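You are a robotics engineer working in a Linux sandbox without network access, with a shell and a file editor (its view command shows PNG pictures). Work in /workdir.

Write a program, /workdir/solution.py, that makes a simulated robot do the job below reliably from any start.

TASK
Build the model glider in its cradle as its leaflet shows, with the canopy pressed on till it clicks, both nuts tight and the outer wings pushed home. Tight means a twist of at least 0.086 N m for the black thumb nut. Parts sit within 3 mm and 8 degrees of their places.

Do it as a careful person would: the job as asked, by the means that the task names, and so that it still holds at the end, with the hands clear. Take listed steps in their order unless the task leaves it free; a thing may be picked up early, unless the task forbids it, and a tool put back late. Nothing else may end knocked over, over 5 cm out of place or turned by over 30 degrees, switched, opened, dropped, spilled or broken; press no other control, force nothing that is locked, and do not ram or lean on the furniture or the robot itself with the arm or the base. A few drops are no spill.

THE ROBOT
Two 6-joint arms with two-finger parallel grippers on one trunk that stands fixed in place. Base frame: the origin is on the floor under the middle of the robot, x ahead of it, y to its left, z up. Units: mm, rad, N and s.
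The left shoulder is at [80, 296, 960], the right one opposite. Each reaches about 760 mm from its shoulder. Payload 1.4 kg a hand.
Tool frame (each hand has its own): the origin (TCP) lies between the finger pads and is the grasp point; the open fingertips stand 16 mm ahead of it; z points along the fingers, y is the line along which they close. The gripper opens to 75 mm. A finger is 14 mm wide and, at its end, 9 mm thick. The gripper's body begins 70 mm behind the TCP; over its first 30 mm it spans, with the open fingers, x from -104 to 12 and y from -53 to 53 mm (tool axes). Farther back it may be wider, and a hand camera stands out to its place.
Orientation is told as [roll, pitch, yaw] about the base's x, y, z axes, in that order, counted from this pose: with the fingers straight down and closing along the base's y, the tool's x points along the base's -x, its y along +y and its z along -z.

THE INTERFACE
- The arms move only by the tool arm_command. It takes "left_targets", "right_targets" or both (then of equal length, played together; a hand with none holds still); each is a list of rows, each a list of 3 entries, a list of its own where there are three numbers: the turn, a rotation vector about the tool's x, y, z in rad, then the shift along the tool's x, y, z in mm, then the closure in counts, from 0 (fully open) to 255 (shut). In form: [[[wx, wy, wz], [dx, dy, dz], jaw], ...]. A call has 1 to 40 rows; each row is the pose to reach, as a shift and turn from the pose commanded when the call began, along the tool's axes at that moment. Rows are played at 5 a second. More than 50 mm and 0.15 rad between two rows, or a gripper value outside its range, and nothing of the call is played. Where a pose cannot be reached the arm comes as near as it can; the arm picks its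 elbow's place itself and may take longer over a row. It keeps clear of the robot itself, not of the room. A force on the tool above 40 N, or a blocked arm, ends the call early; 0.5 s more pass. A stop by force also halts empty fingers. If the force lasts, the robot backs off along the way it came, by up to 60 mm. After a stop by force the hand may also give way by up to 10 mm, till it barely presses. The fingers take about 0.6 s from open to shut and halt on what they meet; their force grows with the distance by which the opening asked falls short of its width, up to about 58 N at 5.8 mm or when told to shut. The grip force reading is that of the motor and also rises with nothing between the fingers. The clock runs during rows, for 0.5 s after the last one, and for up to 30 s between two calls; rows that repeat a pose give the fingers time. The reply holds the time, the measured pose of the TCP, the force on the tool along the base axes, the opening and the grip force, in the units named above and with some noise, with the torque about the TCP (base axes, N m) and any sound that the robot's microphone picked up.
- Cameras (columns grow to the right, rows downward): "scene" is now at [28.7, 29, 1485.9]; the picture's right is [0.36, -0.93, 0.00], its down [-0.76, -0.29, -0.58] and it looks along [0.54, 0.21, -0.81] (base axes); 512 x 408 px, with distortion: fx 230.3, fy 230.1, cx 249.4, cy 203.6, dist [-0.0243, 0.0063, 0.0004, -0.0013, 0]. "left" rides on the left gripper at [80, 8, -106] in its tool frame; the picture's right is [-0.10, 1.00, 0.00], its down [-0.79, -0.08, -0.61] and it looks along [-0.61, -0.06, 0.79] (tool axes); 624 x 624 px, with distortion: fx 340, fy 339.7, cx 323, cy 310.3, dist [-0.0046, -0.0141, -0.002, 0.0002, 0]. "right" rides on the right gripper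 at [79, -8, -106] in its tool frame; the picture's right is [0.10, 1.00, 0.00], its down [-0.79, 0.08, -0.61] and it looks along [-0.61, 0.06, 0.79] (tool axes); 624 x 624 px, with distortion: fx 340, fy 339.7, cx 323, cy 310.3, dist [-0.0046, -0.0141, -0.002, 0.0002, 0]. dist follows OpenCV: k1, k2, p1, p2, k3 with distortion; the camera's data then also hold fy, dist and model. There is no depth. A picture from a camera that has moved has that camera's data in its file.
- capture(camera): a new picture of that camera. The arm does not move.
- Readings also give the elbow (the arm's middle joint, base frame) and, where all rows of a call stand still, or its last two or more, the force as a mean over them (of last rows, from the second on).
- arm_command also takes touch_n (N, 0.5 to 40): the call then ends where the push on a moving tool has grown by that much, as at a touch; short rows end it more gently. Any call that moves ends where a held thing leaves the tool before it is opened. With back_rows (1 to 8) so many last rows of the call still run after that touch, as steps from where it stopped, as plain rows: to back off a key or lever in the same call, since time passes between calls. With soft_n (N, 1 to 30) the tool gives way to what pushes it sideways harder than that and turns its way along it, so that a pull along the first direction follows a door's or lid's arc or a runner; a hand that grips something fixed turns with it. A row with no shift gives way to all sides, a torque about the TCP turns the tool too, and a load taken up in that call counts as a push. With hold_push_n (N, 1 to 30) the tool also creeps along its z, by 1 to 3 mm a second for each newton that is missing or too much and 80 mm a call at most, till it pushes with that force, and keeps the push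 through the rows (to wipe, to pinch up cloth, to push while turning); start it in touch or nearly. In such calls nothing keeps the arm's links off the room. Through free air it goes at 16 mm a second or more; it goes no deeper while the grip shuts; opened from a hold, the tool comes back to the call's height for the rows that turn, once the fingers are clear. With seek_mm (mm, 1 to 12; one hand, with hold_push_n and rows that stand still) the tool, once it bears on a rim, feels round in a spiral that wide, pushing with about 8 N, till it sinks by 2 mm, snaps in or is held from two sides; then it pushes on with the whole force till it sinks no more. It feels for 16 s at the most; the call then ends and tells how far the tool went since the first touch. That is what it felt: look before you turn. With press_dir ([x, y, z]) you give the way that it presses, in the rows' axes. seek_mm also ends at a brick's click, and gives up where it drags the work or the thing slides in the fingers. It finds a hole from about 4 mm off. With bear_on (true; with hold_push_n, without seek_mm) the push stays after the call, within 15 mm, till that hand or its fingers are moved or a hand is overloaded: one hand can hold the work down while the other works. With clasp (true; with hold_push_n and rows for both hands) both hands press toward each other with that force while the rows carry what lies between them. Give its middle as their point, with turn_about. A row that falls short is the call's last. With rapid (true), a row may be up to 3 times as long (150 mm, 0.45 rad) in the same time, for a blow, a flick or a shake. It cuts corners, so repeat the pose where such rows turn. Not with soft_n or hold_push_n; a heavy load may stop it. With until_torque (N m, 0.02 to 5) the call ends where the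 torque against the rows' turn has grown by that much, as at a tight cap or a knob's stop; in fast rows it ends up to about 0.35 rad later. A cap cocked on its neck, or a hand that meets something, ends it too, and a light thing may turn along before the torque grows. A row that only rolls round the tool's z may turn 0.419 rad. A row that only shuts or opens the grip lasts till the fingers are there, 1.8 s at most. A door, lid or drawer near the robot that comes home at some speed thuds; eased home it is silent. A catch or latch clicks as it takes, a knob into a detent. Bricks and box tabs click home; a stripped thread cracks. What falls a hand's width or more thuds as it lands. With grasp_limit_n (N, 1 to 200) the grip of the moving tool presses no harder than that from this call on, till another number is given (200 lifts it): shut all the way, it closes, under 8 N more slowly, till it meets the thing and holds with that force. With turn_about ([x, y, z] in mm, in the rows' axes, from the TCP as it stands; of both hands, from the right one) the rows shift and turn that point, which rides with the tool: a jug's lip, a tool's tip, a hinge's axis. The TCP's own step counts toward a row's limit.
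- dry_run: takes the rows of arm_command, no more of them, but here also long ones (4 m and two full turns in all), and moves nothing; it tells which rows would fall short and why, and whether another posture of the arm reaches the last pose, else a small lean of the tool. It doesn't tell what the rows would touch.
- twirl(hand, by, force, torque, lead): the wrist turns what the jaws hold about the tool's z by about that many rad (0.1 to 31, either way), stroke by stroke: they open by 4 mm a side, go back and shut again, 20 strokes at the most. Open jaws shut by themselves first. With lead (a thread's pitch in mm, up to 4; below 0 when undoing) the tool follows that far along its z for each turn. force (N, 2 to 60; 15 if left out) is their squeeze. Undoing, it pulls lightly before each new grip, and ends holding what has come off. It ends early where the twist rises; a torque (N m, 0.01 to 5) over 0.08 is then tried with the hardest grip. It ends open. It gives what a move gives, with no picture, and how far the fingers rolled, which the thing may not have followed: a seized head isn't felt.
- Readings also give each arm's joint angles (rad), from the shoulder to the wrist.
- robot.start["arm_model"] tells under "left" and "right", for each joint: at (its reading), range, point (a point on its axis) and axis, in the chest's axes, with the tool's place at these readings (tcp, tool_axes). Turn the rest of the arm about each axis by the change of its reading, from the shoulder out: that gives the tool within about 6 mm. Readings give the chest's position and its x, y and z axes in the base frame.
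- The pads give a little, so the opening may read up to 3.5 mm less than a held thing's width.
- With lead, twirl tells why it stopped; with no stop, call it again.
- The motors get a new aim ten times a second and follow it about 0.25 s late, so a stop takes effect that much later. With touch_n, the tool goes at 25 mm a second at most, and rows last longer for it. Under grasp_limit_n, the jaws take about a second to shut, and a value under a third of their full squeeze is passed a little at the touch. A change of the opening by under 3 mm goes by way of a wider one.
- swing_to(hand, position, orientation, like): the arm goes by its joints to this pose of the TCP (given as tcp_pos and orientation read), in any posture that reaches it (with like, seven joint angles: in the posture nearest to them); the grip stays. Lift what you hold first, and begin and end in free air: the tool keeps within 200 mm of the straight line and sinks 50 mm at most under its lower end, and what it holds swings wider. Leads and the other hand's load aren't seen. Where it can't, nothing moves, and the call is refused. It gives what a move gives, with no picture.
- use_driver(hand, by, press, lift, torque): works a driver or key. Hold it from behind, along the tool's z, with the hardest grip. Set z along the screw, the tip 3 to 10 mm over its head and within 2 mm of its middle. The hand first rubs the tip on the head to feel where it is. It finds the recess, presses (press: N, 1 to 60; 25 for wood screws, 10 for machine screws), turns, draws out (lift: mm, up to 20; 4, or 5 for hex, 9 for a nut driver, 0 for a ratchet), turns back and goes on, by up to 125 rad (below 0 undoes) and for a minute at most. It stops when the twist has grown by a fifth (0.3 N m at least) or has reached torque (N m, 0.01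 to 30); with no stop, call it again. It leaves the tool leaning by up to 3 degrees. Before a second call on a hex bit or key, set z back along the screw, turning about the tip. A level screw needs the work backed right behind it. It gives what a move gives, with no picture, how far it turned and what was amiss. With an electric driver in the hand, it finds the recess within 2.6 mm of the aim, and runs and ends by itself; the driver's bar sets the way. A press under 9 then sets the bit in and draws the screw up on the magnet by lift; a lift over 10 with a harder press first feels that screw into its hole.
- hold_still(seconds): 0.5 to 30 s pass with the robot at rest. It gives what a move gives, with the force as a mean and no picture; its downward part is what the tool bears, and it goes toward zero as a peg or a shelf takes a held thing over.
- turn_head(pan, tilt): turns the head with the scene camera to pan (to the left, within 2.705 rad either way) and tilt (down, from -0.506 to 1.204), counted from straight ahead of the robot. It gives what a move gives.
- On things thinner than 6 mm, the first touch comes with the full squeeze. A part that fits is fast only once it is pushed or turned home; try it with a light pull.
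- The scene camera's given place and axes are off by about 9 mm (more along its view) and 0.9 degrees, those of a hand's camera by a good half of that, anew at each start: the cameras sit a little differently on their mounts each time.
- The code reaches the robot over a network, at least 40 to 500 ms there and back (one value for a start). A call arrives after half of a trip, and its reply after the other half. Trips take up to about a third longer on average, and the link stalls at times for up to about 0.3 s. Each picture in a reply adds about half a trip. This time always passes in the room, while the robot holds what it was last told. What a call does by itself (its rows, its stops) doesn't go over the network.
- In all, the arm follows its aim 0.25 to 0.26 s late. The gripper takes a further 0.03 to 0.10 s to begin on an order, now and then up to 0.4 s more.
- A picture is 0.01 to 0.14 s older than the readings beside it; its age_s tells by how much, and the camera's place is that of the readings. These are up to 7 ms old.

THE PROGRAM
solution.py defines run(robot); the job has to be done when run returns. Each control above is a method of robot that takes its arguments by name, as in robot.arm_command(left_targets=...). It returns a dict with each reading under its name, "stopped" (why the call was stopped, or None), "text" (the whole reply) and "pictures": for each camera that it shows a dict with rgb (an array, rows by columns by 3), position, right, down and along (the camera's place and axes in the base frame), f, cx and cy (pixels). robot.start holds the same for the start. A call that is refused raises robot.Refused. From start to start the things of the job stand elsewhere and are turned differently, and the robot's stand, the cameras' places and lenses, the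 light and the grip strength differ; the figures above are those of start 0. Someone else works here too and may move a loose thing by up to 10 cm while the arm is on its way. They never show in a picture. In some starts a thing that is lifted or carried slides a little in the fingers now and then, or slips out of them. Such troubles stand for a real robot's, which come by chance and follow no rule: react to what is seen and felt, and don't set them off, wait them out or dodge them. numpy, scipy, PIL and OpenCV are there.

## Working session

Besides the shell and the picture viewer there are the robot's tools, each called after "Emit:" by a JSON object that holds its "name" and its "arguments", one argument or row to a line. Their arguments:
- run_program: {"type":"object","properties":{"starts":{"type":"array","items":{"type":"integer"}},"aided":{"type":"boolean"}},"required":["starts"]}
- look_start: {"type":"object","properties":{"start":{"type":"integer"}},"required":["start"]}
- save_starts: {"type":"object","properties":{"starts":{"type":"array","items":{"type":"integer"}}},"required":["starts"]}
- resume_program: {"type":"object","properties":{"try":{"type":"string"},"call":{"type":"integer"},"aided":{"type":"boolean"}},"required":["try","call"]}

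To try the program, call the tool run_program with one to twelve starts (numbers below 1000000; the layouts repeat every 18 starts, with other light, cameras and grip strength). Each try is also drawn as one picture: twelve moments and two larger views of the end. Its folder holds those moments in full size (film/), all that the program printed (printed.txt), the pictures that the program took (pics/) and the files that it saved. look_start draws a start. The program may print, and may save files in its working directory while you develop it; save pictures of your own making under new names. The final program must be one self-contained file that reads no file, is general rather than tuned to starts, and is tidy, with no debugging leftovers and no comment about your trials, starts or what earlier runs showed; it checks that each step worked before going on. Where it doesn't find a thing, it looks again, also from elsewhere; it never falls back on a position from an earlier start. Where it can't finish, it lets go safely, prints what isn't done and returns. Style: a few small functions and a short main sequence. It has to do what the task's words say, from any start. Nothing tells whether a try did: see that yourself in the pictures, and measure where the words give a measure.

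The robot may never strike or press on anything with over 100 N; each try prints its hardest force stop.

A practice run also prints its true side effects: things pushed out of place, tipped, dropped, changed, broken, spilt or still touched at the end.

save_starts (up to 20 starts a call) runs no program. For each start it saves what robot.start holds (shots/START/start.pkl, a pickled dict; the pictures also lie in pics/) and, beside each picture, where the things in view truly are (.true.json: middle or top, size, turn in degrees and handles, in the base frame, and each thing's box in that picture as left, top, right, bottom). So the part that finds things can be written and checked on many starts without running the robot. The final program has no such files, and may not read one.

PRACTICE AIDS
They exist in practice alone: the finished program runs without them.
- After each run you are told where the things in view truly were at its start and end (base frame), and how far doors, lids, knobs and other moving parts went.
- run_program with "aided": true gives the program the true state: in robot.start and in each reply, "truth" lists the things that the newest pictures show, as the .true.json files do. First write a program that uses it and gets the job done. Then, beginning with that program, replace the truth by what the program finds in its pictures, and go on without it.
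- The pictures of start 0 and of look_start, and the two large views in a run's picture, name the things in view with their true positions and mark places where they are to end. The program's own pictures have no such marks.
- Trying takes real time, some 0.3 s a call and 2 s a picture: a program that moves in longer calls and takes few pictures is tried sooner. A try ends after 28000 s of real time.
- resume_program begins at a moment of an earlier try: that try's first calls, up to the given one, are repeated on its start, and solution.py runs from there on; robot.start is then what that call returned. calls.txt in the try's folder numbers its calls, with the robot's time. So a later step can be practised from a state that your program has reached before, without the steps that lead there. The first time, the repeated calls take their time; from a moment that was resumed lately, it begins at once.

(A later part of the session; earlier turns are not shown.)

```bash
cd /workdir; awk '$1>=477 && $1<=486' runs/024_start55/notes.txt | grep -E 'FIT|!!' | cut -c1-150; grep -E 'FIT (wing|tail) nut' runs/024_start55/notes.txt | head -4 | cut -c1-120;  awk '$1>=366 && $1<=372 || $1>=514 && $1<=528' runs/024_start62/notes.txt | grep -E 'FIT|!!' | cut -c1-150;  grep -E 'FIT (wing|tail) nut' runs/024_start62/notes.txt | head -5 | cut -c1-120; python3 dev/fits.py -400 024_55:479-484:nut 024_62:368-371:nut 024_62:515-521:nut 024_55:362-365:tailp 024_57:366-371:tailp; grep -E 'twist' runs/024_start57/notes.txt runs/024_start59/notes.txt | sed -E 's/ (dj|T|lag) \[[^]]*\]//g' | cut -d: -f2 | awk '$1>325' | head -14
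```

```text
477 FIT cradle q0.71 at [459.9 65.4 740.1] [0.2 -0.0 1.0] moved [-0.3 1.3 0.2] [0.2 -0.0 0.2]
477 FIT fuselage q0.75 at [464.4 65.2 770.0] [0.3 0.0 1.1] moved [-0.1 -0.1 0.1] [0.0 0.0 0.1]
477 FIT wing centre q0.88 at [494.0 66.0 815.8] [0.5 0.8 0.8] moved [0.2 0.4 0.1] [0.3 0.8 -0.2]
477 SEATED? wing centre 0.88 [0.1 0.5 0.1 0.3 0.8 -0.2] !!
477 PLAN wing nut left 1.7 [-3 -2 20 5 -19 30]  !!
480 FIT wing nut q0.04 at [586.6 284.2 739.9] [0.0 0.0 -35.5] moved [-0.7 2.8 -0.1] [0.0 0.0 0.1]
480 FIT wing nut q1.37 at [577.9 302.3 739.9] [0.0 0.0 -35.1] moved [0.0 0.0 0.0] [0.0 0.0 0.0]
480 TROUBLE wing nut the wing nut lies elsewhere !!
480 PLAN wing nut left 1.6 [-3 -3 20 8 -19 44]  !!
482 FIT wing nut q0.00 at [577.9 302.3 740.0] [0.0 -0.0 -35.1] moved [0.0 0.0 0.0] [-0.0 -0.0 0.0]
482 FIT wing nut q1.41 at [543.8 369.2 740.3] [0.0 0.0 30.0] moved [0.0 0.0 0.0] [0.0 0.0 0.0]
482 TROUBLE wing nut the wing nut lies elsewhere !!
482 PLAN wing nut left 1.6 [-4 1 20 -3 -20 -15]  !!
484 FIT wing nut q0.96 at [543.7 368.0 740.0] [0.0 0.0 30.2] moved [-0.1 -1.2 -0.0] [0.0 0.0 0.3]
30 FIT wing nut q1.32 at [586.5 276.9 739.8] [0.0 -0.0 0.5] moved [0.0 0.0 0.0] [0.0 0.0 0.0]
30 FIT tail nut q1.34 at [618.1 361.6 739.7] [0.0 -0.0 -0.0] moved [0.0 0.0 0.0] [0.0 0.0 0.0]
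33 FIT wing nut q1.37 at [587.3 281.3 739.9] [0.0 0.0 -35.6] moved [0.0 0.0 0.0] [0.0 0.0 0.0]
33 FIT tail nut q1.38 at [619.1 365.6 739.9] [-0.0 -0.0 29.6] moved [0.0 0.0 0.0] [0.0 0.0 0.0]
366 FIT cradle q0.60 at [447.8 38.2 740.7] [-0.1 0.2 -0.1] moved [0.1 0.4 0.4] [-0.1 0.2 0.3]
366 FIT fuselage q0.71 at [452.5 38.5 770.5] [0.1 0.3 -0.2] moved [0.0 0.1 -0.0] [0.2 0.0 -0.0]
366 FIT wing centre q0.74 at [482.7 39.0 816.1] [0.4 0.7 -0.8] moved [0.5 0.6 0.0] [0.3 0.5 -0.6]
366 SEATED? wing centre 0.74 [0.5 0.6 0.0 0.3 0.5 -0.6] !!
366 PLAN wing nut left 1.8 [-4 -1 20 3 -20 15]  !!
369 FIT wing nut q0.12 at [551.4 129.8 740.1] [0.0 0.0 -32.9] moved [-1.4 -5.9 0.1] [0.0 0.0 0.1]
369 FIT wing nut q1.30 at [557.6 146.5 740.0] [0.0 0.0 -112.2] moved [0.0 0.0 0.0] [0.0 0.0 0.0]
369 TROUBLE wing nut the wing nut lies elsewhere !!
369 PLAN wing nut left 1.8 [-0 -5 20 20 -20 88]  !!
371 FIT wing nut q0.91 at [554.3 147.0 739.7] [0.0 -0.0 -112.5] moved [-3.3 0.6 -0.3] [-0.0 -0.0 -0.3]
514 FIT cradle q0.69 at [448.0 39.0 741.0] [0.1 0.4 -0.4] moved [0.4 0.7 0.4] [0.1 0.4 0.0]
514 FIT fuselage q0.68 at [452.6 39.1 770.8] [0.2 0.5 -0.4] moved [-0.2 0.1 0.0] [0.2 0.0 0.0]
514 FIT wing nut q0.98 at [472.4 38.6 826.3] [0.2 -0.6 -105.4] moved [-0.1 -0.1 0.0] [-0.6 -0.9 -0.0]
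514 SEATED? wing nut 0.98 [0.1 0.0 0.0 1.1 -0.3 -0.0] !!
514 PLAN tail nut left 2.3 [-5 6 18 -18 -42 -42]  !!
516 FIT tail nut q0.94 at [556.6 380.2 738.3] [0.0 -0.0 34.5] moved [-2.6 -0.2 -1.7] [0.0 -0.0 0.3]
520 FIT tail nut q0.10 at [556.8 380.1 741.1] [-0.0 -0.0 34.5] moved [0.3 -0.1 1.1] [-0.0 -0.0 -0.0]
520 FIT tail nut q1.35 at [463.4 358.9 738.4] [-0.0 -0.0 -31.8] moved [0.0 0.0 0.0] [0.0 0.0 0.0]
520 TROUBLE tail nut the tail nut lies elsewhere !!
524 PLAN tail nut left 2.4 [-8 -2 18 6 -45 14]  !!
526 FIT tail nut q0.96 at [462.4 359.6 739.2] [0.0 -0.0 -32.0] moved [-1.0 0.7 -0.8] [0.0 -0.0 -0.2]
30 FIT wing nut q1.29 at [552.7 135.7 739.9] [-0.0 -0.0 -32.9] moved [0.0 0.0 0.0] [0.0 0.0 0.0]
30 FIT tail nut q0.96 at [627.2 358.4 739.3] [0.0 -0.0 93.8] moved [0.0 0.0 0.0] [0.0 0.0 0.0]
33 FIT tail nut q1.41 at [559.2 380.4 739.9] [0.0 -0.0 34.3] moved [0.0 0.0 0.0] [0.0 0.0 0.0]
369 FIT wing nut q0.12 at [551.4 129.8 740.1] [0.0 0.0 -32.9] moved [-1.4 -5.9 0.1] [0.0 0.0 0.1]
369 FIT wing nut q1.30 at [557.6 146.5 740.0] [0.0 0.0 -112.2] moved [0.0 0.0 0.0] [0.0 0.0 0.0]
368 twist l z829.8 err [3.7 -0.5 4.7] rot [-0.4 -1.3 -0.0] F [-4 1 2] w55.7
370 twist l z830.2 err [2.7 0.1 5.0] rot [0.1 -0.8 0.4] F [1 -1 0] w55.7
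381 twist l z828.4 err [2.9 -2.9 2.0] rot [-0.4 -1.0 -0.4] F [2 -1 2] w55.7
329 twist l z829.5 err [0.8 2.0 4.7] rot [0.1 -0.3 0.1] F [0 -0 3] w55.6
331 twist l z829.5 err [1.6 1.3 4.6] rot [0.3 -0.5 0.2] F [-0 -0 4] w55.9
333 twist l z829.5 err [1.5 0.8 4.6] rot [0.2 -0.6 0.1] F [2 -1 4] w55.8
335 twist l z829.4 err [1.7 2.0 4.6] rot [0.0 -0.8 0.3] F [-2 1 3] w55.8
337 twist l z825.4 err [-2.8 2.5 0.6] rot [0.8 0.7 -0.0] F [0 -0 2] w55.7
339 twist l z825.3 err [-2.1 2.2 2.3] rot [0.8 0.5 0.2] F [0 1 3] w55.7
341 twist l z825.2 err [-1.7 2.2 2.5] rot [0.5 0.3 0.1] F [0 -0 2] w55.7
343 twist l z825.1 err [-0.6 1.7 2.7] rot [0.6 0.2 0.2] F [0 0 3] w55.7
345 twist l z825.1 err [-0.1 1.5 2.6] rot [0.3 -0.1 0.3] F [1 -0 4] w55.7
347 twist l z825.2 err [0.6 1.8 2.7] rot [0.3 -0.2 0.4] F [1 0 3] w55.7
```

View /tmp/m1.png

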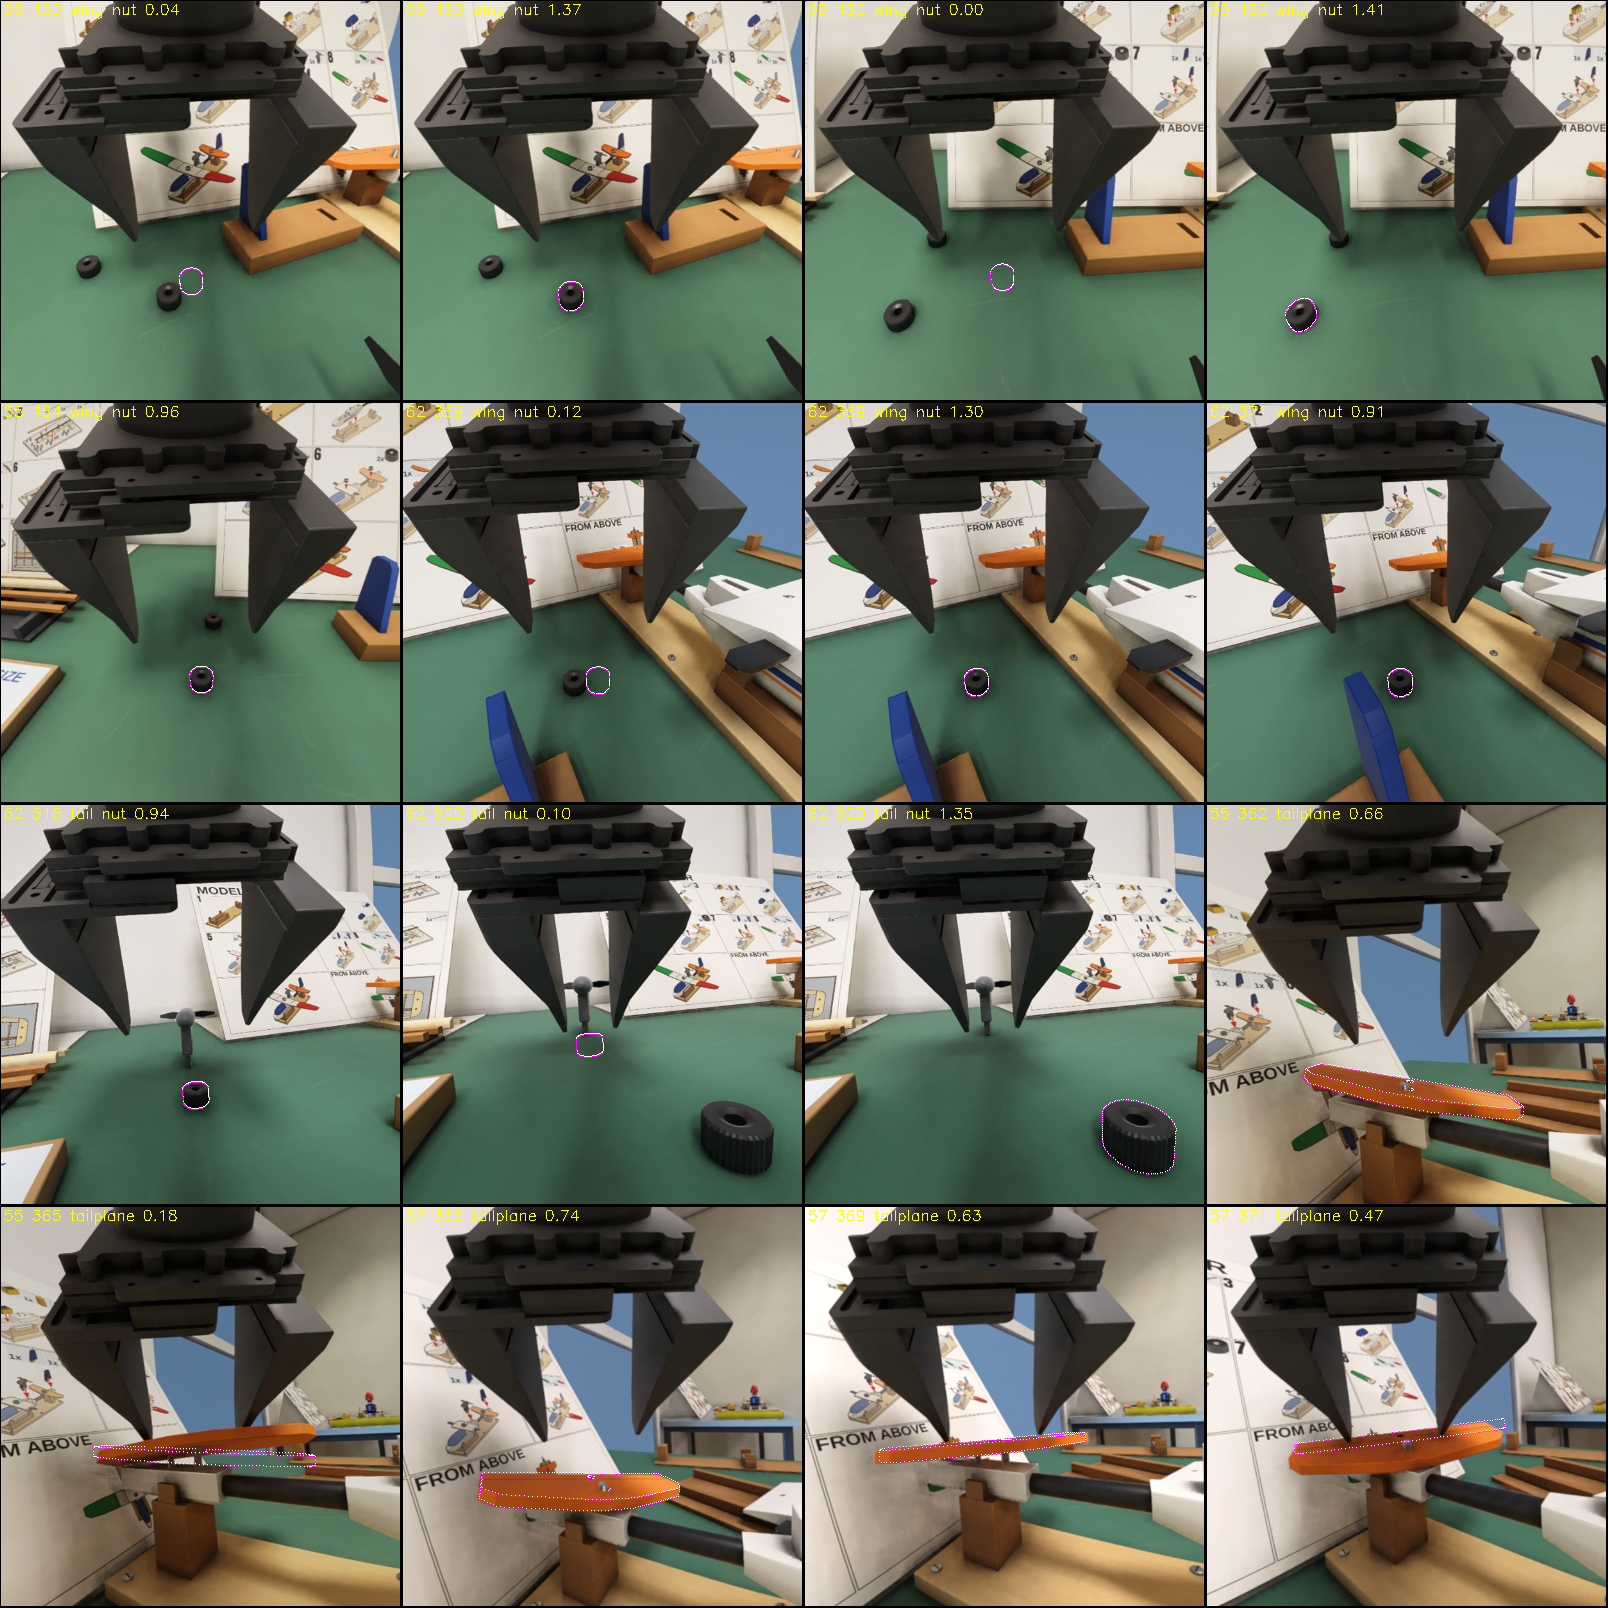

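```bash
cd /workdir; for x in 59:323:328 67:380:384 71:309:313 57:362:367 62:278:283; do IFS=: read s a b <<< $x; awk -v a=$a -v b=$b '$1>a && $1<=b' runs/024_start$s/notes.txt | grep -E 'FIT' | cut -c1-150; echo; done; python3 dev/fits.py -520 024_59:324-327:cradle 024_67:381-384:cradle 024_71:310-313:cradle 024_57:363-366:cradle 024_62:279-282:cradle; cat dev/logs.py
```

```text
327 FIT cradle q0.36 at [433.1 72.6 741.5] [0.0 -0.0 -0.5] moved [0.5 0.2 1.5] [0.0 -0.0 0.1]
327 FIT cradle q0.40 at [433.8 74.0 742.4] [0.0 0.5 -1.0] moved [1.0 0.6 0.2] [0.0 0.5 -0.5]
327 FIT fuselage q0.30 at [438.3 72.9 771.4] [-0.6 -0.1 -0.4] moved [0.6 0.6 0.1] [-0.6 -0.0 -0.0]
327 FIT tailplane q0.81 at [618.6 65.9 806.8] [14.4 -3.9 -46.1] moved [0.7 -0.5 -2.5] [11.1 -9.3 2.7]

383 FIT cradle q0.37 at [397.8 -29.6 741.0] [-0.1 0.5 0.2] moved [-0.3 -0.2 0.4] [-0.1 0.5 0.1]
383 FIT cradle q0.38 at [397.6 -29.9 741.3] [-0.2 0.5 0.3] moved [-0.1 -0.2 0.2] [-0.1 0.1 0.1]
383 FIT fuselage q0.33 at [402.7 -29.6 770.8] [-0.2 0.4 0.2] moved [0.0 -0.0 0.0] [-0.1 -0.0 0.0]
383 FIT tailplane q0.88 at [585.4 -30.3 806.2] [9.1 -7.8 -18.2] moved [0.2 0.5 -0.9] [7.7 -9.7 1.6]

312 FIT cradle q0.42 at [457.8 -66.0 741.8] [-0.1 0.4 -0.6] moved [-0.0 -1.0 1.3] [-0.1 0.4 -0.3]
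312 FIT cradle q0.44 at [458.2 -64.3 742.8] [-0.1 0.8 -1.2] moved [0.5 1.0 0.5] [0.0 0.4 -0.6]
312 FIT fuselage q0.35 at [463.4 -65.5 771.8] [-0.1 0.4 -0.6] moved [0.8 0.5 0.3] [0.1 -0.0 0.1]
312 FIT tailplane q0.72 at [643.2 -72.9 806.0] [13.2 -3.9 -47.3] moved [0.2 -0.1 -2.3] [10.3 -9.2 1.8]

366 FIT cradle q0.42 at [464.7 28.3 740.0] [0.3 0.1 1.7] moved [1.2 -1.6 -0.0] [0.3 0.1 -0.1]
366 FIT cradle q0.42 at [464.7 28.5 740.1] [0.3 0.1 1.6] moved [-0.0 0.1 0.0] [0.0 0.0 -0.0]
366 FIT fuselage q0.28 at [469.4 28.4 769.9] [0.1 0.0 1.8] moved [0.0 0.2 0.1] [-0.1 -0.1 0.0]
366 FIT tailplane q0.74 at [651.3 29.9 806.4] [11.3 -6.5 -30.6] moved [0.3 -0.1 -1.1] [8.7 -9.4 1.8]

282 FIT cradle q0.35 at [449.6 38.3 739.2] [0.2 0.2 -0.3] moved [1.9 0.1 -1.0] [0.2 0.2 0.1]
282 FIT cradle q0.39 at [449.2 37.1 739.8] [0.3 0.6 -0.1] moved [-0.2 -1.1 0.0] [0.2 0.4 0.2]
282 FIT fuselage q0.34 at [454.3 38.3 769.0] [0.4 0.1 -0.3] moved [0.0 0.0 -0.0] [0.3 -0.0 0.0]
282 FIT tailplane q0.86 at [634.6 32.2 804.3] [12.7 -4.4 -48.1] moved [-0.0 0.1 -2.0] [9.2 -9.2 0.6]

"""pictures and fits of dev runs"""
import sys,pickle,glob,cv2,numpy as np
sys.path.insert(0,'/workdir/dev')
import lib
from geo import save
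def fits(run):
    run='/workdir/runs/'+run;D=pickle.load(open(run+'/log.pkl','rb'))
    P={int(f.split('/')[-1].split('_')[0]):f for f in glob.glob(run+'/pics/*.png')}
    shots=[l for l in D['log'] if l['pics']];files=[P[k] for k in sorted(P) if k>0][-len(shots):]
    S={l['n']:(f,list(l['pics'].values())[0]) for l,f in zip(shots,files)}
    for f in D['fits']: f['file'],f['shot']=S[f['call']]
    return D['fits']
def picture(L,f):
    p=L.Picture(dict(f['shot'],rgb=cv2.imread(f['file'])[...,::-1].copy()),f['camera']);p.free=np.unpackbits(f['free'])[:p.free.size].reshape(p.free.shape).copy();return p
def ortho(p,T,O,u,v,ur,vr,s=6,grid=10,label=''):
    A,B=np.meshgrid(np.arange(ur[0],ur[1],1/s),np.arange(vr[1],vr[0],-1/s))
    X=np.array(O)+A[...,None]*np.array(u)+B[...,None]*np.array(v)
    im=cv2.remap(p.rgb.astype('u1'),p.project(X@T[:3,:3].T+T[:3,3]).astype('f4'),None,cv2.INTER_CUBIC)
    for a in range(int(np.ceil(ur[0]/grid))*grid,int(ur[1]),grid):
        x=int(round((a-ur[0])*s));cv2.putText(im,str(a),(x-10,im.shape[0]-4),0,0.38,(0,255,255))
        for b in range(int(np.ceil(vr[0]/grid))*grid,int(vr[1]),grid): cv2.drawMarker(im,(x,int(round((vr[1]-b)*s))),(255,0,255),cv2.MARKER_CROSS,4)
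    for b in range(int(np.ceil(vr[0]/grid))*grid,int(vr[1]),grid): cv2.putText(im,str(b),(0,int((vr[1]-b)*s)+4),0,0.38,(0,255,255))
    cv2.putText(im,label,(30,12),0,0.45,(255,255,0));return im
```

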